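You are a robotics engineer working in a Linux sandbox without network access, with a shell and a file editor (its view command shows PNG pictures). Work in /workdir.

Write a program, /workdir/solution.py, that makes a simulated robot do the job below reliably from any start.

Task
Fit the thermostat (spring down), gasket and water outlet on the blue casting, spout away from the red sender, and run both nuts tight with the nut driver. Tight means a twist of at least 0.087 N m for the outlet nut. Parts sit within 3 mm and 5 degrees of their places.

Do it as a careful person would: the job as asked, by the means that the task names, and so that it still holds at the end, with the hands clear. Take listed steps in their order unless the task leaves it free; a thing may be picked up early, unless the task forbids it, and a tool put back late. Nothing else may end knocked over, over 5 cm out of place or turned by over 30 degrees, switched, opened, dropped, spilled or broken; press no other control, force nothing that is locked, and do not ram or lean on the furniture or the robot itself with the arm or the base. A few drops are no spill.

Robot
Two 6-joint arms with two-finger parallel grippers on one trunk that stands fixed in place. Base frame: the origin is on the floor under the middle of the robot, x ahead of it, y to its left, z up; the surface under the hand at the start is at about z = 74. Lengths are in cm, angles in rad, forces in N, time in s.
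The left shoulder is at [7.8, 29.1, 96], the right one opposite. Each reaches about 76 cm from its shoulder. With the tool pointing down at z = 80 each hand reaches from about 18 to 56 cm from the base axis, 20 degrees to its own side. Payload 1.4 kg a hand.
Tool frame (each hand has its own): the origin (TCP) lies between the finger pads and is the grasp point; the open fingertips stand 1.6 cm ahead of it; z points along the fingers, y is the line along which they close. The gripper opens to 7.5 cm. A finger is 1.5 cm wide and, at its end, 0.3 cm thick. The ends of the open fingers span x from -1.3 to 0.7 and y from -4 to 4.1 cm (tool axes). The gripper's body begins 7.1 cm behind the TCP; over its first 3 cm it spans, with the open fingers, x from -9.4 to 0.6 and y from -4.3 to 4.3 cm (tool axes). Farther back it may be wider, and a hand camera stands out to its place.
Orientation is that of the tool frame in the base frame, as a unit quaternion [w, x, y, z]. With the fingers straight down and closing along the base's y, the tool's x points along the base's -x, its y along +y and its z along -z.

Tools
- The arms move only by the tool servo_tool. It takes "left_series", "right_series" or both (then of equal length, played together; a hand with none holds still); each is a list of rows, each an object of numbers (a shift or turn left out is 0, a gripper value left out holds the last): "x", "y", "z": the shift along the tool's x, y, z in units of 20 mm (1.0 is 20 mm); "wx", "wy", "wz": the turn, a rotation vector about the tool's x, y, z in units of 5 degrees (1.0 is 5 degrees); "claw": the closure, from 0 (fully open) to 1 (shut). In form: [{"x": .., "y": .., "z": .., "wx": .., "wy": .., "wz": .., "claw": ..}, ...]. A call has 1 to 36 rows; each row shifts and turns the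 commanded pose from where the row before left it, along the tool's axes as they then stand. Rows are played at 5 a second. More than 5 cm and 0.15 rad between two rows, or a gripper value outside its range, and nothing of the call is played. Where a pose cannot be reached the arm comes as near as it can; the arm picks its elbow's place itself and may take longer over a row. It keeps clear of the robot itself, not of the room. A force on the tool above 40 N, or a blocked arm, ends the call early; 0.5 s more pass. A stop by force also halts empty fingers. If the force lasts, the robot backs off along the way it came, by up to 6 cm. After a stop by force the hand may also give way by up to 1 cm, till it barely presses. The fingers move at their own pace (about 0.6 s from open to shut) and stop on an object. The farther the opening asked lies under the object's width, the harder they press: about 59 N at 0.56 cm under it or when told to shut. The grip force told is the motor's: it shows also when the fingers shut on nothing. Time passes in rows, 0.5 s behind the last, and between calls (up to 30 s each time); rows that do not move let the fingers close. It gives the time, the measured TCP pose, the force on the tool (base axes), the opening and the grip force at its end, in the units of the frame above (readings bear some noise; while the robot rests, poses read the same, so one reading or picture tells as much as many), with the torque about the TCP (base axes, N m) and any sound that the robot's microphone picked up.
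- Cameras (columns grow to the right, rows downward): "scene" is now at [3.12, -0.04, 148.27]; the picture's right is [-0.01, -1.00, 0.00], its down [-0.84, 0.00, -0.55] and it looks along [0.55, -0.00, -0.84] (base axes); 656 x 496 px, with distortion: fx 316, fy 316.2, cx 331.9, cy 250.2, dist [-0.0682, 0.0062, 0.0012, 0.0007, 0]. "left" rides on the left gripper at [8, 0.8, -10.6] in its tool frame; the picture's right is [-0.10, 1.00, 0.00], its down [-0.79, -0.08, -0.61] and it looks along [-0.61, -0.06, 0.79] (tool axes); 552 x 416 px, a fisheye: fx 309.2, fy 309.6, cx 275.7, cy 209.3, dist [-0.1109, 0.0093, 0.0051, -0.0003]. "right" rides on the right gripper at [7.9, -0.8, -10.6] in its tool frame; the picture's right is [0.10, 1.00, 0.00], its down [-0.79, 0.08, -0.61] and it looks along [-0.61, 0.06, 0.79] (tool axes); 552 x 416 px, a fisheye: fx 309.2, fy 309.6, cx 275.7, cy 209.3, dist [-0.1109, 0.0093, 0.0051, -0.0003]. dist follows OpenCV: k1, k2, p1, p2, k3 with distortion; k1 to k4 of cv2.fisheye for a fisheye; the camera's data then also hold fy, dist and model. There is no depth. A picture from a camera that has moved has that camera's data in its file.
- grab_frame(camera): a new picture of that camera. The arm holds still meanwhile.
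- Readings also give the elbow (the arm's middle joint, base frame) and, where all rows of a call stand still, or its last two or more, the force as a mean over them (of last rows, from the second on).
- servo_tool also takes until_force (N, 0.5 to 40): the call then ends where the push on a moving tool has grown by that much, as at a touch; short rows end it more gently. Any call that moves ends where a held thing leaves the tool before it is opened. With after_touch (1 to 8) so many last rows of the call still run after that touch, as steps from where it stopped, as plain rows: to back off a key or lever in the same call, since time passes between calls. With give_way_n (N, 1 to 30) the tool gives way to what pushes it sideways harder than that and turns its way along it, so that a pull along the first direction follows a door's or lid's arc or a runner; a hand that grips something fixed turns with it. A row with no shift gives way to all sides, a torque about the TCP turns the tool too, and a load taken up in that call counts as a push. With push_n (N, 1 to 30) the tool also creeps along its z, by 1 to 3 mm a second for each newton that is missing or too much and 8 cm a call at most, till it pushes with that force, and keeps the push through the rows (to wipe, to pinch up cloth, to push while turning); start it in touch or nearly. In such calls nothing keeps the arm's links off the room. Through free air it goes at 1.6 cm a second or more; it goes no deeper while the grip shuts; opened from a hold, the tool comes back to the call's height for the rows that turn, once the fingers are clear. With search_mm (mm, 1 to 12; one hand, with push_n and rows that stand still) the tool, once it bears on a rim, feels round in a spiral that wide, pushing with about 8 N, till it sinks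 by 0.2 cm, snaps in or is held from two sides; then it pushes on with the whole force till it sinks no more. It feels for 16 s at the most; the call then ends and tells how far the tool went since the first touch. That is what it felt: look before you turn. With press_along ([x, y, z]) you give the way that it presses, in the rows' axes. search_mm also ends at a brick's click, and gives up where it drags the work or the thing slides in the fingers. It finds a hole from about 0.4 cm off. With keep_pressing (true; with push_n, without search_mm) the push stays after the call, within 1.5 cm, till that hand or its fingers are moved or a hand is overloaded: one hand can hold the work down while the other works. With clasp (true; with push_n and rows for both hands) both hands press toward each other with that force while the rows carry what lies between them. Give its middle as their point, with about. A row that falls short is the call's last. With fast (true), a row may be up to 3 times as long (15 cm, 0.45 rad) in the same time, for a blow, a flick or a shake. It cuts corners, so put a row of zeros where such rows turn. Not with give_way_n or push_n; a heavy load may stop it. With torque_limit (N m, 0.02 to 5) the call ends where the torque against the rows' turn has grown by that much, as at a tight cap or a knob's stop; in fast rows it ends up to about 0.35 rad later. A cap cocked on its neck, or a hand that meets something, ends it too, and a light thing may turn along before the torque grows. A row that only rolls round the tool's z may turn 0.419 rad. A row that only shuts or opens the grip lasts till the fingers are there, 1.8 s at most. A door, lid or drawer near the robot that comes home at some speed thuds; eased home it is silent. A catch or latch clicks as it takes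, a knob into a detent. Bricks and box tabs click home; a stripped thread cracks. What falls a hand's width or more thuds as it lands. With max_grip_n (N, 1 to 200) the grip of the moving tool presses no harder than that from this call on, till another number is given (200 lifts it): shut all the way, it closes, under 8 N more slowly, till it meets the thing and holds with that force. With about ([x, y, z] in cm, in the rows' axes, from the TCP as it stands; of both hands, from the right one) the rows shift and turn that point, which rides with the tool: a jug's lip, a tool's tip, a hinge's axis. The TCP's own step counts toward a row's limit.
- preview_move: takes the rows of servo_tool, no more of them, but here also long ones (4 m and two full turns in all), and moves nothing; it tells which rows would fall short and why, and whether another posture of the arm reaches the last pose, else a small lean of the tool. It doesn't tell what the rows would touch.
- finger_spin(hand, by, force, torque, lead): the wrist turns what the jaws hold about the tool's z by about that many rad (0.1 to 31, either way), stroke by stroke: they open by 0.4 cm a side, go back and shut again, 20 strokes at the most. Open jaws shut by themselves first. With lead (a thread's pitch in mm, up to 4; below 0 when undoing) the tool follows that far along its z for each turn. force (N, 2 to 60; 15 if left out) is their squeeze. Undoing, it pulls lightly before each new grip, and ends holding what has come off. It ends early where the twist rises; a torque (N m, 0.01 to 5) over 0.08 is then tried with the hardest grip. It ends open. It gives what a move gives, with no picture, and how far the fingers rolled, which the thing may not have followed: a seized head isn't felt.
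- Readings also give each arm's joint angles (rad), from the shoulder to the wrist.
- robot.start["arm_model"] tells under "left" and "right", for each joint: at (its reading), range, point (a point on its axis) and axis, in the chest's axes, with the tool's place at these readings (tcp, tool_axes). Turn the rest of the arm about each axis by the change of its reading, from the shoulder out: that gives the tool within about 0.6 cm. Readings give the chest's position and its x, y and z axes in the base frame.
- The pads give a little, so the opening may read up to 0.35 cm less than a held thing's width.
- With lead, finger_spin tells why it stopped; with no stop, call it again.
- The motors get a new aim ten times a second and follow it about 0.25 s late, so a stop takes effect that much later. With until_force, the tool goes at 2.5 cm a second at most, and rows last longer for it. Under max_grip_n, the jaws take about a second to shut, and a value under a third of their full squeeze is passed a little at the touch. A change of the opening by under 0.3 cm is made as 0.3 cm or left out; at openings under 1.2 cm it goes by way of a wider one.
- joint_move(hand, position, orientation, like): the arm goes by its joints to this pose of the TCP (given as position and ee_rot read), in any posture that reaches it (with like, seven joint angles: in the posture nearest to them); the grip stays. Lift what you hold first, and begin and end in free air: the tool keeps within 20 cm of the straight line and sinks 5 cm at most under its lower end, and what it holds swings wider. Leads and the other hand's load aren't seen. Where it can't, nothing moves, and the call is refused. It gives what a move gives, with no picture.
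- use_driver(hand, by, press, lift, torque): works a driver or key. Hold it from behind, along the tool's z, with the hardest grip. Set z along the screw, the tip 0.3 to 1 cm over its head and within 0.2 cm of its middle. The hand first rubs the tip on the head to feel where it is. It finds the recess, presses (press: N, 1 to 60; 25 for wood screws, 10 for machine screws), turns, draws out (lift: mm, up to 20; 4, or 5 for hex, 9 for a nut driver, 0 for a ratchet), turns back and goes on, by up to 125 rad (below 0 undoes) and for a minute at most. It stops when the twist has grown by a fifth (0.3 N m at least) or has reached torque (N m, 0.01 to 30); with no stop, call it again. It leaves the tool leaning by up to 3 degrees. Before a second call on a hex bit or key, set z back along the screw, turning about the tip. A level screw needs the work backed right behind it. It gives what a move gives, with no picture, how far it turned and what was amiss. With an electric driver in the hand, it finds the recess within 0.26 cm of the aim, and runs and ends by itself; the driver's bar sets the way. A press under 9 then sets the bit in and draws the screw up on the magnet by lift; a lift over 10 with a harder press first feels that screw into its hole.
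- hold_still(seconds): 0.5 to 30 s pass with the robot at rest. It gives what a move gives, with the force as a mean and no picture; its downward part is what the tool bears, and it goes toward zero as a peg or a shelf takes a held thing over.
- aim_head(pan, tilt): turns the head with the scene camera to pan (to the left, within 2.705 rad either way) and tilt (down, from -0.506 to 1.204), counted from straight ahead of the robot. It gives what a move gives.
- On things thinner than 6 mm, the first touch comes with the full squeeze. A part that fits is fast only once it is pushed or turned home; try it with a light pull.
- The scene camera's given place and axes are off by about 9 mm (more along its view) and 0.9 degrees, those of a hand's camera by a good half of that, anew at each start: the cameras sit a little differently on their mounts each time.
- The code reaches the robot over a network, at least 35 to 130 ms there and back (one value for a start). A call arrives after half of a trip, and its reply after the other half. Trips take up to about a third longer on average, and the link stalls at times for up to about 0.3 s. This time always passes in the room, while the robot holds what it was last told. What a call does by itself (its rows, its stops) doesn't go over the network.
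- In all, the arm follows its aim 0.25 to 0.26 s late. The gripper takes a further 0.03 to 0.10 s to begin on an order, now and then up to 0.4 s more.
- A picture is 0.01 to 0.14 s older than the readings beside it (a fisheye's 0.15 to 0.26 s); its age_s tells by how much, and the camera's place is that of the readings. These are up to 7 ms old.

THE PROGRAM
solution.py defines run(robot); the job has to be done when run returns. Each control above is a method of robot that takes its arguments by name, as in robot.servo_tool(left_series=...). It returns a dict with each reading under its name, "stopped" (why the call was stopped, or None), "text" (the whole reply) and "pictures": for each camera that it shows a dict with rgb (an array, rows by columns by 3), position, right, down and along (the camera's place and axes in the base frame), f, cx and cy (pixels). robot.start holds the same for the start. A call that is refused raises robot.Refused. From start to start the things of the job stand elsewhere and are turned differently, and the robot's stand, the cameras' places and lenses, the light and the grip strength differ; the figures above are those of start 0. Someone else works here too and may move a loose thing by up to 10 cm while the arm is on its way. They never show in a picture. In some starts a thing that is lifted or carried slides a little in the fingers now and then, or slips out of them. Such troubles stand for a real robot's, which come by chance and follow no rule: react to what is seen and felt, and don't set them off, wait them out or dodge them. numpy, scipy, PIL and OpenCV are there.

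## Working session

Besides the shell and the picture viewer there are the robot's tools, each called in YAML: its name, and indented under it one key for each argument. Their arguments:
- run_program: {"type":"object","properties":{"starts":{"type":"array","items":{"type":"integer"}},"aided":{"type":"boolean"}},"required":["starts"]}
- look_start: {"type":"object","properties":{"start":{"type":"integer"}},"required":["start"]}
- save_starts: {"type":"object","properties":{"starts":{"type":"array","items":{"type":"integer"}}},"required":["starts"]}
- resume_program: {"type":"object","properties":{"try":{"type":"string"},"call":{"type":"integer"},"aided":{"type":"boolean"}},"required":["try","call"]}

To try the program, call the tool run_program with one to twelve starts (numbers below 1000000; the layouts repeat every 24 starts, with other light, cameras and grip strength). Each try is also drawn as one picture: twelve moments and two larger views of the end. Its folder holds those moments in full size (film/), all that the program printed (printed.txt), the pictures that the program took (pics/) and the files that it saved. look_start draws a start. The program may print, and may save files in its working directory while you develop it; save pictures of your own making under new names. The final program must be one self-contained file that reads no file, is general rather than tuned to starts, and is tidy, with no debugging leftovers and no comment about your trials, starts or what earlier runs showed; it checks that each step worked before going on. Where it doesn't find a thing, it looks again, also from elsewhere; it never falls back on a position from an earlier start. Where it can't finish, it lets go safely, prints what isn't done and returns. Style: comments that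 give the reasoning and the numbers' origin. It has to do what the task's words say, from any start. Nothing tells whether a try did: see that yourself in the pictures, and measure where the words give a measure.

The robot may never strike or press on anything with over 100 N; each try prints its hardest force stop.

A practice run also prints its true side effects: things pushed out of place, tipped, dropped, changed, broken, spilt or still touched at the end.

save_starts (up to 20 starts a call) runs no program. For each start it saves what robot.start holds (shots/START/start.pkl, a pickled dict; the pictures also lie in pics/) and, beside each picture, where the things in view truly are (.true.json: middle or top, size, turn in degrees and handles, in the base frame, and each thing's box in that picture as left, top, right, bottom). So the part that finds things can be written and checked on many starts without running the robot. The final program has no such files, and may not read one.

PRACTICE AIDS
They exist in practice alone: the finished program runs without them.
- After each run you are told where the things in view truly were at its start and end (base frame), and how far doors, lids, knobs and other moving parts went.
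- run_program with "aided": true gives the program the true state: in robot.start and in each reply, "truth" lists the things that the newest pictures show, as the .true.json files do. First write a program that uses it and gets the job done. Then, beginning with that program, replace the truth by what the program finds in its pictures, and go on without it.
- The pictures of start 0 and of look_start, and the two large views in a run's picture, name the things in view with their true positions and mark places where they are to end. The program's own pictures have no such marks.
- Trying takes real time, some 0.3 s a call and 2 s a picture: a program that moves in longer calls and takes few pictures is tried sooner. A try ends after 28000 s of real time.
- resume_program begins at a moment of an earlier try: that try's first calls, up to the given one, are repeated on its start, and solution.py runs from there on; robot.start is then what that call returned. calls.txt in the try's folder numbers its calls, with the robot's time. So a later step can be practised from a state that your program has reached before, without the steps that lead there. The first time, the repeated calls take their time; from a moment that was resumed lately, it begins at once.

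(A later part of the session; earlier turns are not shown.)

```bash
cd /workdir; grep -v "TEXT\|look jump" runs/068_start143/log.txt | sed -n 56,94p | cut -c1-200; cat src/70_handling.py
```

```text
[133]  spot nut [-12.94  -9.59  -6.56] y8 t0.1 
[133]  plan nut left pen 0.0 lean 24 q [-51.  47.   0. -73.  -2.  -1.] -> [-29.  41. -10. -55.   6.  17.] goal
[136]  spot nut [-13.96 -11.44  -6.56] y1 t0.1 
[136]  plan nut left pen 0.0 lean 24 q [-53.  49.  -3. -71.  -4.  -6.] -> [-29.  41. -10. -55.   6.  18.] goal
[138]  spot nut [-13.9  -11.47  -6.56] y-0 t0.1 
[138]  plan nut left pen 0.0 lean 24 q [-53.  49.  -3. -71.  -5.  -7.] -> [-29.  41. -10. -55.   6.  17.] goal
[148]   held [-14.   -11.39  -2.4 ] y1 t1.0 m 0.87 0.87 dg [ 0.03 -0.01  0.04] F [ 0.5 -0.5 -3.2] 
[148]  pick nut True 0.9
[150]   held [-0.06  4.37  4.86] y49 t0.8 m 0.84 0.87 dg [-0.  0.  0.] F [ 0.5 -0.1  1.8] 
[152]   held [-0.02  4.62  2.38] y50 t0.5 m 0.86 0.87 dg [-0.    0.01 -0.  ] F [-2.5  0.6  0.9] 
[154]  rubbed 0.25 6 [-0.25  4.6   1.78] y50 t0.7
[156]   held [-0.14  4.75  2.05] y20 t9.6 m 0.60 0.70 0.72 dg [-0.02  0.08  0.16] F [ 5.6 -4.1 -6. ] 
[158]   held [-0.21  4.63  2.02] y49 t1.2 m 0.87 0.94 dg [-0.01 -0.   -0.01] F [ 4.1 -1.5 -3.8] 
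[162]  rubbed 0.35 6 [0.15 4.65 1.82] y50 t0.4
[164]   held [1.13 3.92 3.17] y20 t8.9 m 0.68 0.79 dg [-0.1   0.15  0.12] F [-0.5  0.4 -1.7] 
[166]   held [0.12 4.74 2.21] y50 t0.8 m 0.62 0.69 0.75 dg [ 0.02  0.01 -0.  ] F [ 0.4 -0.5  0.7] 
[170]  rubbed 0.45 6 [0.17 4.99 1.63] y51 t0.6
[172]   held [1.56 3.86 3.72] y20 t3.0 m 0.46 0.62 0.73 dg [-0.09  0.16  0.07] F [ 5.3 -2.9 -1.3] 
  FAIL the nut can't be made out in the hand
[174]   held [0.18 4.65 2.55] y50 t0.1 m 0.14 0.18 0.23 dg [0. 0. 0.] F [-0.7  0.9  2. ] 
  FAIL the nut can't be made out in the hand
[179]   held [-0.05  4.64  2.41] y49 t0.5 m 0.14 0.22 0.30 dg [0. 0. 0.] F [-0.9  1.6  2.8] 
[184]   held [0.42 4.57 2.35] y50 t11.8 m 0.08 0.17 0.30 dg [ 0.25 -0.41  0.02] F [ 0.9 -1.3  2.3] 
[186]   held [-0.06  4.43  2.47] y50 t0.6 m 0.62 0.69 0.68 dg [ 0.  0. -0.] F [-1.3  0.   0.3] 
[190]  rubbed 0.25 6 [-0.18  4.63  1.79] y50 t0.2
[192]   held [-0.04  4.7   1.94] y21 t0.2 m 0.65 0.74 0.65 dg [-0.03 -0.01 -0.02] F [-4.3  1.3 -9.2] 
[197]  check nut [-0.01  4.57  1.94] y19 t0.4 m 0.93 
== 4 starting the right nut call 197 t=447 real 1229
[197]  plan nut right pen 0.0 lean 24 q [ 41.  39.  11. -74.  11.  21.] -> [ 32.  44. -16. -54.   8.  14.] goal
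[200]  spot nut [-9.95 -1.7  -5.05] y6 t0.1 
[200]  plan nut right pen 0.0 lean 24 q [ 41.  39.  11. -75.  10.  20.] -> [ 32.  44. -16. -54.   8.  14.] goal
[210]   held [-9.98 -1.75 -0.68] y6 t1.3 m 0.75 0.76 0.73 dg [0.03 0.   0.04] F [ 0.1  0.  -3. ] 
[210]  pick nut True 0.9
[212]   held [ 0.09 -4.41  4.68] y-10 t0.5 m 0.89 0.90 dg [-0.01 -0.   -0.  ] F [ 0.  -0.2  3.3] 
[214]   held [-0.16 -4.64  2.66] y-10 t0.3 m 0.92 0.93 dg [-0.    0.01  0.01] F [-1.  -0.6  1.7] 
[217]  rubbed 0.25 6 [-0.03 -4.71  1.77] y-10 t0.4
[219]   held [-0.05 -4.67  1.93] y-40 t0.3 m 0.91 0.92 dg [0.01 0.03 0.04] F [ 7.7  3.3 -5.6] 
[224]  check nut [ 0.03 -4.67  1.89] y-39 t0.5 m 0.96 
== 5 tightening the left nut call 224 t=503 real 1369


# ---------------------------------------------------------------- taking things and putting them down

HOVER = 3.5


class Handling(Bench):

    def free_place(self, thing):
        if thing is self.gasket:      # it is hard to pinch off a bare top
            return thing.home
        reach = np.linalg.norm(thing.corners[:, :2], axis=1).max()
        obstacles = self.all_but(thing)
        places = []
        for x, y in box(np.arange(-22, 15, 2), np.arange(-28, 29, 2), [0])[:, :2]:
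            level = BOARD_TOP if over_board((x, y)) > 0 else TABLE
            if abs(over_board((x, y))) > max(reach + 0.5, 3):
                around = np.vstack([ring(r, level + 0.7, 12) for r in np.linspace(0, reach + 2, 5)]) + [x, y, 0]
                if obstacles.clearance(around).min() > 0.65:
                    places.append(np.array([x, y, level]))
        # The hands turn farthest in front of the casting.
        places.sort(key=lambda p: np.linalg.norm(p[:2] - [-16, 0.4 * thing.pose[1, 3]]))
        if not places:
            raise Failed(f'there is no free place for the {thing.name}')
        return frame(places[0])

    def stops(self, thing):
        """Poses in which a thing can be left to be taken anew, and what each costs at least."""
        lying = thing.ways[(thing.ways[:, 2, :3] @ thing.pose[2, :3]).argmax()]
        poses = [(turn(Z, a) @ lying, np.inf) for a in degrees(0, 360, 15)]
        base = thing.rests[0]
        if thing is not self.driver and (thing.pose @ thing.twins)[:, 2, 2].max() < base[2, 2] - 0.1:
            # Let go within 30 degrees of its best rest, a thing falls into that; it would take 45 or more to fall back.
            tilts = [(X, 0)] + list(product(ring(1, 0, 2 if thing in self.nuts else 8), (15 * DEG, 30 * DEG)))
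            poses += [(thing.laid(turn(Z, a) @ turn(axis, tilt) @ base), 1 + 2 * tilt ** 2)
                      for a in degrees(0, 360, 15) for axis, tilt in tilts]
        return self.free_place(thing) @ np.array([[p] for p, _ in poses]), np.array([c for _, c in poses])

    def plan(self, thing, goals, extra=0.0):
        """The best hand, grasp and place to carry a thing to, and whether that is a goal or just a stop on the way.

        Each goal is a series of poses that must all be had; `extra` adds a cost for each hand and grasp."""
        obstacles = self.all_but(thing) + self.room
        poses = thing.pose @ thing.grasps
        # At a lean of about 25 degrees the camera sees most and the wedge of the fingers is still clear of things.
        lean = np.arccos(-thing.grasps[:, 2, 2]) * np.sign(-thing.grasps[:, 2, 0] + 1e-9)
        style = thing.penalty + np.where(thing.penalty < MAKESHIFT, (lean - 0.45) ** 2, 0)
        # What has failed once tends to fail again, so another grasp gets the next turn.
        worn = sum(0.3 * (abs(thing.grasps - g).max((1, 2)) < 0.01) for g in thing.used)
        taking = style + worn + [self.costs(hand, poses, thing.widths + thing.room, obstacles) for hand in self.hands]
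        # On their way down the fingers must also pass the thing itself, whose rim may overhang.
        for i in np.flatnonzero(np.isfinite(taking).any(0)):
            way = [raised(poses[i], height) for height in np.arange(0.4, 4, 0.4)]
            if self.clearances(inv(thing.pose) @ way, hand_balls(thing.widths[i] + thing.room), thing.shape).min() < 0:
                taking[:, i] = np.inf
        for cost, hand in zip(taking, self.hands):
            # A hand that is there already needn't look again.
            cost -= 0.3 * np.array([np.isfinite(c) and self.is_over(hand, p) for c, p in zip(cost, poses)])

        def leaving(places, wanted):
            cost = np.full((2, len(places), len(poses)), np.inf)
            for i, hand in enumerate(self.hands):
                tools = places[:, :, None] @ thing.grasps[wanted[i]]
                cost[i][:, wanted[i]] = self.costs(hand, tools, thing.loosened, obstacles).max(1)
            return cost

        fit_for_goal = np.where(thing.penalty < MAKESHIFT, extra, np.inf) + np.zeros((2, 1))
        places, cost = goals, leaving(goals, np.isfinite(taking + fit_for_goal)) + fit_for_goal[:, None]
        if np.isinf((taking[:, None] + cost).min()):
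            onward = leaving(goals, np.isfinite(fit_for_goal)).min(1) + fit_for_goal
            places, to_go = self.stops(thing)
            wanted, turned = (taking < taking.min() + 1.5) | (thing.penalty <= MAKESHIFT), np.isinf(to_go)
            there = leaving(places[turned], wanted)
            if not turned.all():
                usable = np.isfinite(there).any(1) | np.isfinite(taking)
                there = np.concatenate([there, leaving(places[~turned], wanted & usable)], 1)
            # Work back from the goals: each round allows one more stop.
            for _ in range(3):
                to_go = np.minimum(to_go, 1 + (there + style + onward[:, None]).min((0, 2)))
                cost = there + to_go[:, None]
                onward = np.minimum(onward, cost.min(1))
        total = taking[:, None] + cost
        if np.isinf(total.min()):
            thing.pose = None      # it may have been seen wrongly
            raise Failed(f'the {thing.name} can\'t be reached as it lies')
        hand, place, grasp = np.unravel_index(total.argmin(), total.shape)
        return self.hands[hand], thing.grasps[grasp], places[place, 0], places is goals

    def is_over(self, hand, pose):
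        distance, angle = gap(hand.pose, raised(pose, np.clip((hand.pose - pose)[2, 3], HOVER, 8)))
        return distance < 1.5 and angle < 0.3

    def best_place(self, hand, places, extra=0.0):
        """Of several series of poses for the thing held, the first pose of the easiest; None if none can be had."""
        thing = hand.held
        cost = self.costs(hand, places @ inv(hand.grip), thing.loosened, self.all_but(thing) + self.room).max(1) + extra
        return places[cost.argmin(), 0] if np.isfinite(cost.min()) else None

    def take(self, thing, goals, extra=0.0):
        """Get a thing into a hand that can bring it to one of the goals; returns that hand and goal."""
        seen = False
        for _ in range(14):
            hand = self.holder(thing)
            if hand:
                goal = self.best_place(hand, goals)
                if goal is not None and thing.penalty[thing.index(hand.grasp)] < MAKESHIFT:
                    return hand, goal
                self.put_aside(hand)
            if thing.pose is None:
                self.find(thing)
                seen = False
            hand, grasp, place, final = self.plan(thing, goals, extra)
            tool, opening = thing.pose @ grasp, thing.width_in(grasp) + thing.room
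            if not (seen and self.is_over(hand, tool)):
                # The thing may be moved meanwhile, so the fingertips stay above its top till it has been seen again.
                top = apply(thing.pose, thing.corners)[:, 2].max() - apply(tool, hand_balls(opening)[:, :3])[:, 2].min()
                self.go(hand, hand.over(tool, max(HOVER, top + 0.7)), opening)
                seen = self.spot(thing, [self.look(hand)])
                continue
            seen = False
            if not self.pick(hand, thing, grasp):
                continue
            if not final:
                self.set_down(hand, place)
            elif (np.array(gap(inv(hand.grip), grasp)) < [0.5, 0.2]).all():
                return hand, place
        raise Failed(f'the {thing.name} could not be taken')

    def pick(self, hand, thing, grasp):
        """From above a thing: close in, look again, grip and lift. Says whether it is in the hand."""
        width = thing.width_in(grasp)
        hand.line(raised(thing.pose @ grasp, 1.0), opening=width + thing.room)
        view = self.look(hand)
        fit = locate(thing.shape, thing.pose, [view], spread(thing.pose, 0.12, 0.02, 0.005, 0.05), self.all_but(thing), draws=3)
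        if fit.merit < 0.5:
            hand.rise(HOVER - 1)
            return False
        thing.pose = fit.pose
        thing.used.append(grasp)
        self.close_on(hand, thing, grasp)
        if thing is self.driver and tilt_of(thing.pose) < 0.3:
            self.find_flats(hand, grasp)
        # The pads give by up to 0.35 cm.
        if not -0.45 < hand.opening - width < 0.3:
            hand.jaws(width + thing.room)
            hand.rise(HOVER)
            return False
        hand.taken, hand.width, hand.puzzled = hand.pose, hand.opening, 0
        # Closing has centred it between the pads, and turned the driver's length or a nut's flats along them.
        hand.held, hand.grasp, hand.grip = thing, grasp, inv(hand.pose) @ thing.pose
        hand.grip[1, 3] = inv(grasp)[1, 3]
        if thing is self.driver:
            axis = hand.grip[:3, 2]
            hand.grip = turn(np.cross(axis, unit(axis * [1, 0, 1]))) @ hand.grip
            hand.grip[1, 3] = 0
        if thing in self.nuts and abs(thing.pose[2, 2]) > 0.9:
            hand.grip = hand.grip @ turn(Z, wrap(np.arctan2(-hand.grip[1, 0], hand.grip[1, 1]), np.pi / 3))
        thing.fitted = False
        thing.last = hand.load
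        # A nut that has dropped onto its stud may have caught there.
        self.lift(hand, 0.3 if thing in self.nuts and thing.in_place() else 4.5)
        self.see_held(hand, 0.1)
        return True

    def close_on(self, hand, thing, grasp):
        hand.line(thing.pose @ grasp, 3)
        hand.settle(thing.pose @ grasp)
        on_tips = thing is self.gasket and apply(grasp, [0.72, 0, 1.6])[2] > -0.2
        if on_tips:
            # The fingertips press on the top with about 8 N, and more than a light squeeze would push it off them.
            hand.line(raised(thing.pose @ grasp, -0.9), 2)
        hand.jaws(0, 7 if on_tips else thing.squeeze)

    def find_flats(self, hand, grasp):
        """The driver's handle doesn't turn square between the pads, and its turn is hard to see. But the opening tells
        it: 2.65 cm on the flats and 3.06 across the corners. A second grip tells which way."""
        driver, seen, spins = self.driver, self.driver.pose, degrees(-30, 31, 1)
        misfit, spin = 0.0, 0.0
        for _ in range(3):
            if not 2.73 < hand.opening < 3.2:
                return
            misfit += (3.06 * np.cos(30 * DEG - abs(wrap(spins - spin, 60 * DEG))) - hand.opening) ** 2
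            spin = spins[misfit.argmin()]
            hand.jaws(driver.open)
            driver.pose = seen @ turn(Z, spin)
            self.close_on(hand, driver, grasp)

    def lift(self, hand, height):
        """Raise the thing held. A socket binds under the least twist or lean and would take the casting along,
        so the driver is first drawn up with a light pull and a wobble."""
        start = hand.load
        if hand.held is self.driver and tilt_of(start) < 0.3:
            for n in range(4):
                here = raised(start, (hand.load - start)[2, 3])
                leans = [turn([np.cos(0.9 * k), np.sin(0.9 * k), 0], (1.5 + 0.5 * n) * DEG) for k in range(16)]
                hand.guide(*[(raised(here, 0.04 * k) @ lean @ turn(Z, (2 + n) * DEG * (-1) ** (k // 2)), 3 * Z, 1)
                             for k, lean in enumerate(leans)])
                if hand.load[2, 3] > start[2, 3] + 1.0:
                    break
            else:
                raise Failed('the nut driver is stuck')
        hand.rise(height - (hand.load - start)[2, 3])

    def see_held(self, hand, doubt=0.03):
        """Look at the thing in the hand, which may have slid; returns its pose."""
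        thing, view = hand.held, self.look(hand)
        if self.lost(hand) or abs(hand.opening - hand.width) > 0.8:
            raise Failed(f'the {thing.name} has slipped out of its grasp')
        others, believed = self.all_but(thing), hand.load

        def seek(pose, spreads, draws):
            grip = inv(hand.pose) @ pose
            rates = np.stack([unscrew(inv(grip) @ screw(1e-4 * d) @ grip) * 1e4 for d in np.eye(6)], 1)
            return locate(thing.in_hand, pose, [view], rates @ covariance(spreads) @ rates.T, others, draws=draws)

        # Between the pads it can shift along the tool's x and z and turn about its y, by up to 2 cm and 25 degrees.
        # Among many fits some look good by chance, so the farther a slide, the clearer it has to show.
        fits = [(seek(believed, [doubt] * 3 + [doubt / 3] * 3, 2), 0), (seek(believed, [0.3, 0.05, 0.3, 0.02, 0.15, 0.02], 6), 0.1)]
        if fits[1][0].merit < 0.78:
            far = min(1.2, 0.5 * thing.size)
            steps = np.linspace(-far, far, 25)
            shifts = box(steps, [0], steps) @ hand.pose[:3, :3].T
            slid = sorted((search_edges(thing.in_hand, raised(hand.pose @ turn(Y, pivot) @ hand.grip, -sunk), view, shifts, others)
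                           for pivot in degrees(-32, 33, 4) for sunk in (0, far)), key=lambda found: -found[0])
            fits += [(seek(pose, [0.15, 0.05, 0.15, 0.02, 0.04, 0.02], 0), 0.2) for _, pose in slid[:6]]
        fit = max(fits, key=lambda pair: pair[0].merit - pair[1])[0]
        hand.puzzled = hand.puzzled + 1 if fit.share < 0.4 else 0
        if hand.puzzled:
            raise Failed(f'the {thing.name} can\'t be made out in the hand')
        hand.grip, thing.last = inv(hand.pose) @ fit.pose, fit.pose
        if (np.array(gap(believed, fit.pose)) > [0.8, 0.25]).any():
            raise Failed(f'the {thing.name} has slid in the fingers')
        return fit.pose

    def lost(self, hand):
        """Whether the jaws have shut on nothing; what they held is then to be looked for below them."""
        if hand.held and hand.opening < 0.6:
            hand.held.last, hand.held.pose, hand.held = hand.load, None, None
            return True
        return False

    def bring(self, hand, goal, height):
        """Carry the thing held to `height` above a goal, and correct its place by eye."""
        if gap(hand.load, raised(goal, height))[0] > 3.5:
            self.go(hand, raised(goal, height + 2) @ inv(hand.grip))
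            self.see_held(hand, 0.05)
        for _ in range(3):
            hand.line(raised(goal, height) @ inv(hand.grip), 3)
            believed = hand.load
            if gap(self.see_held(hand), believed)[0] < 0.2:
                break
        hand.settle(raised(goal, height) @ inv(hand.grip), tries=2)

    def rub(self, hand, pose, radius, force):
        """Press the thing held on and lead it round a spiral, out and back, so that it finds its place."""
        radii = radius * np.interp(np.arange(28), [0, 12, 19, 27], [0.3, 1, 1, 0])
        spiral = [shift(r * np.cos(a), r * np.sin(a), 0) @ pose for r, a in zip(radii, degrees(0, 28 * 45, 45))]
        hand.guide((pose, 0 * Z, 3 + int(4 * gap(hand.load, pose)[0])), (pose, -force * Z, 3), *[(p, -force * Z, 1) for p in spiral])

    def let_go(self, hand, room, lift=4.0):
        """Stop pressing, open the jaws and draw them off upward."""
        hand.line(hand.pose)
        hand.held.pose, hand.held = hand.load, None
        hand.jaws(min(WIDEST, hand.opening + room))
        hand.rise(lift)

    def set_down(self, hand, place):
        thing = hand.held
        self.bring(hand, place, 1.0)
        hand.guide((place, 0 * Z, 6), (place, -2 * Z, 3))
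        self.let_go(hand, thing.room)
        thing.pose = frame(place[:3, 3], thing.pose[:3, :3])
        self.spot(thing, [self.look(hand)])

    def put_aside(self, hand):
        """Lay down a thing that can't get to its goal as it is held: as it would rest, or else tilted a little."""
        thing, free = hand.held, self.free_place(hand.held)
        ways = thing.ways[thing.ways[:, 2, :3] @ hand.load[2, :3] > -0.4]
        for tilt in degrees(0, 41, 20):
            poses = np.array([thing.laid(turn(Z, a) @ turn(axis, tilt) @ way)
                              for way in ways for axis in ring(1, 0, 6 if tilt else 1) for a in degrees(0, 360, 20)])
            toppled = (thing is self.outlet) * (1 - poses[:, 2, 2])
            place = self.best_place(hand, free @ poses[:, None], 1 - poses[:, 2, :3] @ hand.load[2, :3] + 2 * toppled)
            if place is not None:
                return self.set_down(hand, place)
        self.put_back(hand)

    def put_back(self, hand):
        """Let go of a thing that hangs in the fingers in some unknown way: where it was taken from, lowered by feel."""
        thing = hand.held
        # Low down, the fingers may just as well have shut on something else.
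        if self.clearances([hand.load], thing.balls, self.all_but(thing))[0] > 1.5:
            if np.hypot(*(hand.pose - hand.taken)[:2, 3]) > 2:
                with suppress(Failed):
                    self.go(hand, hand.over(hand.taken, 7))
            for _ in range(25):
                # Friction alone reads as up to 4 N.
                if hand.force[2] > 5 or hand.pose[2, 3] < hand.taken[2, 3] + 0.3:
                    break
                hand.line(raised(hand.pose, -0.9), 3)
        self.let_go(hand, 2.0, 6.0)
        thing.last, thing.pose = thing.pose, None
```

```bash
cd /workdir; cat src/80_job.py src/90_run.py
```

```text
# ---------------------------------------------------------------- the job

SOCKET_DEPTH = 0.82
MOUTH_DOWN = NUT_TIGHT + NUT_HIGH / 2 - SOCKET_DEPTH      # the height of its mouth on a tight nut
PITCH = 0.1
STROKE = 60 * DEG                                 # from one pair of the handle's flats to the next
TWIST = 12 * DEG                                  # how far the socket feels for a nut's flats, either way
# A seated nut resists by 0.009 N m more with each degree. The reading wanders by 0.05 N m, so a rise of 0.25 is
# safely over the 0.087 asked for, and with half a stroke more still far from the 1.5 that the thread bears.
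TIGHT = 0.25
TRIES = 16         # for each step; a fallen thing can take three grasps to put right, and each of them can slip


class Job(Handling):

    def check(self, hand, thing):
        """Look whether a thing that has been let go is in its place, if need be from elsewhere too."""
        goal = frame(thing.goal[:3, 3]) @ turn(Z, yaw_of(thing.pose))
        for look in (lambda: self.look(hand), lambda: self.look_from_afar(goal[:3, 3])):
            thing.pose = goal
            view = look()
            if view:
                fit = locate(thing.shape, goal, [view], spread(goal, 0.1, 0.15, 0.04, 0.04), self.all_but(thing))
                thing.pose = fit.pose if fit.merit > 0.5 else None
                if thing.in_place():
                    return self.settled(thing)
        thing.pose, thing.last = None, goal
        raise Failed(f'the {thing.name} is not in its place')

    def settled(self, thing):
        """Whether a thing is in its place, where it may also have fallen; it then counts as fitted."""
        if self.holder(thing):
            return False
        if thing.pose is None:
            self.find(thing)
        if thing.in_place():
            thing.pose, thing.fitted = frame(thing.goal[:3, 3]) @ turn(Z, yaw_of(thing.pose) * (thing.slack[3] > 90)), True
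        return thing.fitted

    def lower(self, hand, goal, height, radius, force, down):
        """Work the thing held into its place, till it is seen to be less than `down` above it."""
        for wider in (1, 1.4, 1.8):
            self.bring(hand, goal, height)
            self.rub(hand, goal, wider * radius, force)
            pose = self.see_held(hand)
            if pose[2, 3] < goal[2, 3] + down and np.hypot(*(pose - goal)[:2, 3]) < 0.3:
                return
        raise Failed(f'the {hand.held.name} does not go into its place')

    def fit_thermostat(self):
        if not self.settled(self.thermostat):
            hand, goal = self.take(self.thermostat, spun(self.thermostat.goal, 15)[:, None])
            self.bring(hand, goal, 3.2)             # the spring's end just above the face
            self.lower(hand, goal, 0.8, 0.4, 7.5, 0.11)
            self.let_go(hand, 1.0)
            self.check(hand, self.thermostat)

    def fit_gasket(self):
        if not self.settled(self.gasket):
            # The fingertips stand out below the gasket, so it is let go on the studs, that far above the face.
            hand, goal = self.take(self.gasket, spun(shift(0, 0, 0.68), 180)[:, None])
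            # Pushed hard onto the studs' ends it would tip out of the fingers, so it first feels for them.
            self.lower(hand, shift(0, 0, STUD_TOP - 0.15) @ frame(rot=goal[:3, :3]), 0.6, 0.2, 2, 0.08)
            self.rub(hand, goal, 0.08, 0.5)
            self.let_go(hand, 0.8)
            self.check(hand, self.gasket)

    def fit_outlet(self):
        if not self.settled(self.outlet):
            hand, goal = self.take(self.outlet, self.outlet.goal[None, None])
            self.lower(hand, goal, 1.8, 0.25, 5, 0.45)
            self.let_go(hand, 1.0)
            self.check(hand, self.outlet)

    def start_nut(self, nut):
        """Set a nut on its stud and give it its first part of a turn with the fingers."""
        twist = turn(Z, -30 * DEG)
        goals = spun(nut.goal, 10)
        hand, goal = self.take(nut, np.stack([goals, goals @ twist], 1))
        for radius in (0.25, 0.35, 0.45, 0.35):
            self.bring(hand, goal, 0.5)
            self.rub(hand, goal, radius, 6)
            # Once the thread has it, it stays down under a light pull.
            hand.guide((goal @ twist, -5 * Z, 8), (goal @ twist, 8 * Z, 5))
            pose = self.see_held(hand)
            if np.hypot(*(pose - goal)[:2, 3]) < 0.2 and abs(pose[2, 3] - NUT_STARTED) < 0.18:
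                break
        else:
            raise Failed('a nut does not catch on its stud')
        hand.guide((pose, 0 * Z, 3))
        self.let_go(hand, 0.9, 2.5)
        self.check(hand, nut)

    # -- the nut driver

    def arcs(self, nut):
        """For each heading of the driver on a nut, the poses that it passes in turning in and in its strokes."""
        return np.array([[raised(start, z) @ turn(Z, -share * (STROKE + 2 * TWIST))
                          for z, share in ((0, 0), (0, 0.5), (0, 1), (-1, 0), (-1, 1))]
                         for start in spun(raised(nut.goal, NUT_HIGH / 2), 10)])

    def take_driver(self, nut):
        """Have the driver in a hand, with a lean that will do for both nuts; returns the hand and where strokes begin."""
        driver, arcs = self.driver, self.arcs(nut)
        hand = self.holder(driver)
        if not hand and driver.pose is None:
            self.find(driver)
        if self.best_place(hand, arcs) is None if hand else tilt_of(driver.pose) > 0.5:
            self.return_driver()
        obstacles, upright = self.all_but(driver) + self.room, driver.penalty < FALLEN
        tools, extra = self.arcs(self.nuts[1])[:, :, None] @ driver.grasps[upright], np.full((2, len(upright)), np.inf)
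        extra[:, upright] = [self.costs(hand, tools, driver.open, obstacles).max(1).min(0) for hand in self.hands]
        return self.take(driver, arcs, extra)

    def hook_in(self, hand, top, tilt, start, end, twist=0.0):
        """Get the socket's mouth from the top of a nut or a hole down over or into it; says whether it went.

        The driver leans by `tilt` degrees (back if positive), is set down `start` cm ahead of the middle and slid to `end`,
        so that its low rim drops over the edge even when some millimetres off. Weaving from side to side lets that rim
        centre it. Then it twists to and fro, since a socket only takes a nut with their flats in line within 8 degrees."""
        ahead = unit((top @ inv(hand.grip))[:3, 2] * [1, 1, 0])
        aside = np.cross(Z, ahead)

        def pose(along, side, up, tilt, spin=0.0):
            lean = turn(Z, spin) @ turn(aside, -tilt * DEG)
            return frame(along * ahead + side * aside + up * Z) @ about(top[:3, 3], lean) @ top

        def wave(k, rows):
            return np.sin(2 * np.pi * k / rows)

        first = pose(start, 0, 0, tilt)
        slide = [pose(start + (end - start) * k / 28, min(0.35, 0.5 - k / 80) * wave(k, 8), 0, tilt) for k in range(1, 29)]
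        sink = [pose(end * (1 - k / 32), 0.12 * wave(k, 6), -k / 80, tilt * (1 - k / 60), twist * wave(k, 24)) for k in range(1, 25)]
        tools = np.array([first] + sink[5::12]) @ inv(hand.grip)
        if np.isinf(self.costs(hand, tools, hand.opening, self.all_but(self.driver) + self.room).max()):
            return False
        self.bring(hand, first, 0.8)
        hand.guide((first, 0 * Z, 4), (first, -3 * Z, 3), *[(p, -3 * Z, 1) for p in slide], *[(p, -2 * Z, 1) for p in sink],
                   (raised(top, -0.7), -2 * Z, 8), (raised(top, -1.0), -Z, 3))
        # Standing on the rim it bears 5 to 10 N by now; otherwise only friction holds it up.
        if hand.force[2] < 4.5:
            hand.guide((raised(top, -1.3), -Z, 3))
        reached = self.see_held(hand, 0.05)
        if reached[2, 3] < top[2, 3] - 0.5 and np.hypot(*(reached - top)[:2, 3]) < 0.55:
            return True
        self.lift(hand, 2.5)
        return False

    def see_nut(self, hand, nut, start):
        """With the driver in the hand, see how far down its stud a nut is and how it is turned."""
        # The farther the hand leans, the nearer the socket is to the picture's edge, and the nut is below the socket.
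        loads, cost = [], []
        for heading in degrees(-80, 41, 20):
            ahead = unit((turn(Z, heading) @ start @ inv(hand.grip))[:3, 2] * [1, 1, 0])
            aside = np.cross(Z, ahead)
            for back, side, pitch in box((0, 2, 4), (0, -1.5, 1.5), degrees(0, 25, 12)):
                lean = about(start[:3, 3], turn(aside, pitch) @ turn(Z, heading))
                loads.append(frame(2 * Z - back * ahead + side * aside) @ lean @ start)
                cost.append(0.1 * back + 0.1 * abs(side) + pitch)
        loads, others = np.array(loads), self.all_but(nut, self.driver)
        cost += self.costs(hand, loads @ inv(hand.grip), hand.opening, others + self.room, 0)
        cost[self.clearances(loads, self.driver.balls, others) < 0.7] = np.inf
        around = apply(nut.goal, np.vstack([ring(0.8, -0.8, 8), ring(0.6, 0.4, 8)]))
        for i in np.flatnonzero(np.isfinite(cost)):
            hand.lens.pose = loads[i] @ inv(hand.grip) @ hand.estimate.mount()
            shown = hand.lens.shows(around, others + DRIVER.placed(loads[i])) & hand.lens.inside(hand.lens.pixels(around), 25)
            cost[i] += 10 * (1 - shown.mean()) + 2 * (gap(loads[i], hand.load)[0] < 1)      # a second look is from elsewhere
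        self.go(hand, loads[cost.argmin()] @ inv(hand.grip))
        view, others = self.look(hand), self.all_but(nut)
        fits = [fit_edges(NUT, shift(*nut.goal[:2, 3], z) @ turn(Z, a), [view], [0.04, 0.04, 0.08, 0.005, 0.005, 0.15], others, widest=3)
                for a in degrees(0, 60, 15) for z in np.linspace(NUT_TIGHT, NUT_STARTED, 4)]
        best = max(fits, key=lambda fit: fit.merit)
        if best.merit < 0.5:
            raise Failed('a nut can\'t be made out on its stud')
        nut.pose = shift(*nut.goal[:2, 3], best.pose[2, 3]) @ turn(Z, yaw_of(best.pose))

    def engage(self, hand, nut, start):
        """Set the socket on a nut; returns the driver's pose at the end of a stroke."""
        # Past the driver the nut's turn is hard to see, and the camera is unsure of its distance from the mouth,
        # so later tries aim to either side.
        for aim, spin, tilt in ((0, 0, 20), (0, 0, 15), (-0.15, 20, 20), (0.15, -20, 15), (0, 0, 10)):
            if nut.turned:
                self.see_nut(hand, nut, start)
            nut.turned = True
            behind = TWIST + (yaw_of(start) - yaw_of(nut.pose) + spin * DEG - TWIST) % STROKE
            top = frame(nut.pose[:3, 3] + NUT_HIGH / 2 * Z) @ turn(Z, yaw_of(start) - behind)
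            if self.hook_in(hand, top, tilt, aim - 0.3, aim + 0.4, TWIST):
                return raised(top, -SOCKET_DEPTH) @ turn(Z, min(behind - STROKE - TWIST, -TWIST))
        raise Failed('the socket does not go over the nut')

    def arc(self, hand, pose, start, end):
        """What to send to turn the driver from one angle to another."""
        rows = eased(2 + int(abs(end - start) / 0.1))
        return hand.commands([pose @ turn(Z, start + s * (end - start)) @ inv(hand.grip) for s in rows])

    def drive(self, hand, end):
        """Turn a nut down stroke by stroke till it is tight. The driver stands on the nut while the jaws go back."""
        driver, torques = self.driver, []

        def tight(sent, openings=None):
            hand.play(sent, openings, max_grip_n=200)
            if abs(hand.opening - driver.width) > 0.45:
                raise Failed('the nut driver is not between the fingers')
            torques.append(hand.torque[2])
            # The reading has the wrist's friction in it, 0.05 to 0.15 N m.
            return torques[-1] > TIGHT + np.median([0.15] * 3 + torques[:-1])

        hand.held, driver.pose = None, end
        if tight(self.arc(hand, end, wrap(yaw_of(hand.load) - yaw_of(end)), 0)):
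            return
        # Whatever the handle has turned between the pads, the strokes take it as first planned.
        hand.grip = inv(min(driver.grasps[driver.penalty < FALLEN], key=lambda g: np.dot(gap(g, hand.grasp), [0.02, 1])))
        for n in range(round((NUT_STARTED - NUT_TIGHT) / PITCH * 6) + 12):
            if n % 3 == 0:
                hand.anchor()
            back = [hand.sent] * 3 + self.arc(hand, end, 0, STROKE)
            ahead = back[-1:] * 5 + self.arc(hand, end, STROKE, STROKE / 2)
            if (tight(back + ahead, [driver.open] * (len(back) + 1) + [0] * (len(ahead) - 1))
                    or tight(self.arc(hand, end, STROKE / 2, 0))):
                return
            driver.pose = end = frame([*end[:2, 3], max(MOUTH_DOWN, end[2, 3] - PITCH / 6)], end[:3, :3])
        raise Failed('a nut does not come tight')

    def tighten(self, nut):
        hand, start = self.take_driver(nut)
        if not nut.tight:
            self.drive(hand, self.engage(hand, nut, start))
            nut.tight = True
            hand.anchor()
            self.look(hand)
            # The driver stands on the nut, which tells how it sits in the hand after all those strokes.
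            nut.pose = shift(*nut.pose[:2, 3], NUT_TIGHT) @ turn(Z, yaw_of(hand.load))
            hand.held, hand.grip = self.driver, inv(hand.pose) @ raised(nut.pose, MOUTH_DOWN - NUT_TIGHT)
            self.lift(hand, 3.0)
            self.see_held(hand, 0.1)
        self.see_nut(hand, nut, start)
        if nut.pose[2, 3] > NUT_TIGHT + 0.25:
            nut.tight = False
            raise Failed('a nut is not down on the flange')

    def return_driver(self):
        if self.settled(self.driver):
            return
        tops = spun(frame(HOLDER), 10)
        hand, top = self.take(self.driver, np.stack([tops, raised(tops, -3)], 1))
        ways = (15, 0.1, -0.15), (-12, -0.45, 0.3), (10, -0.1, -0.35), (10, 0.3, 0), (-15, -0.6, 0.5)
        if not any(self.hook_in(hand, top, *way) for way in ways):
            raise Failed('the nut driver does not go into its holder')
        hand.guide((raised(top, -3), -2 * Z, 10))
        self.see_held(hand, 0.05)
        self.let_go(hand, 2.0, 5.0)
        self.check(hand, self.driver)

    # -- all of it

    def recover(self):
        """After a failed step: get the hands up, and find out where the board is and what they still hold."""
        for hand in self.hands:
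            hand.anchor()
            if hand.estimate.foot is None:
                continue
            self.lost(hand)
            if hand.held and (hand.puzzled > 2 or abs(hand.opening - hand.width) > 0.8):
                self.put_back(hand)
            if hand.held and hand.load[2, 3] < 3:
                try:
                    self.lift(hand, 3)
                except Failed:
                    if not self.lost(hand):
                        self.let_go(hand, 2.0, 5.0)
            if not hand.held and hand.pose[2, 3] < 10:
                if hand.opening < 4:
                    hand.jaws(hand.opening + 1.5)
                hand.rise(4)
        if self.blind:
            self.find_board()

    def attempt(self, step):
        for tries in range(1, TRIES + 1):
            try:
                if tries > 1:
                    self.recover()
                return step()
            except Failed as trouble:
                if tries == TRIES:
                    raise
                print(f'Trying again, since {trouble}.')

    def look_around(self):
        self.find_board()
        self.survey()

    def steps(self):
        return [('finding the things', self.look_around), ('fitting the thermostat', self.fit_thermostat),
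                ('fitting the gasket', self.fit_gasket), ('fitting the outlet', self.fit_outlet),
                ('starting the left nut', lambda: self.start_nut(self.nuts[0])),
                ('starting the right nut', lambda: self.start_nut(self.nuts[1])),
                ('tightening the left nut', lambda: self.tighten(self.nuts[0])),
                ('tightening the right nut', lambda: self.tighten(self.nuts[1])),
                ('putting the nut driver back', self.return_driver)]

    def withdraw(self):
        """Put down whatever is still held, and take both hands away."""
        if self.holder(self.driver):
            with suppress(Failed):
                self.return_driver()
        for hand in self.hands:
            if hand.held:
                self.put_aside(hand)
        for hand in self.hands:
            self.park(hand)


def run(robot):
    job = Job(robot)
    steps = job.steps()
    try:
        while steps:
            job.attempt(steps[0][1])
            steps.pop(0)
        print('The thermostat, gasket and outlet are fitted, both nuts are tight, and the nut driver is in its holder.')
    except Failed as trouble:
        print(f'Stopping, since {trouble}. Not done: {", ".join(name for name, _ in steps)}.')
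    if all(hand.estimate.foot is not None for hand in job.hands):
        try:
            job.attempt(job.withdraw)
        except Failed as trouble:
            print(f'The hands are not both clear, since {trouble}.')
```

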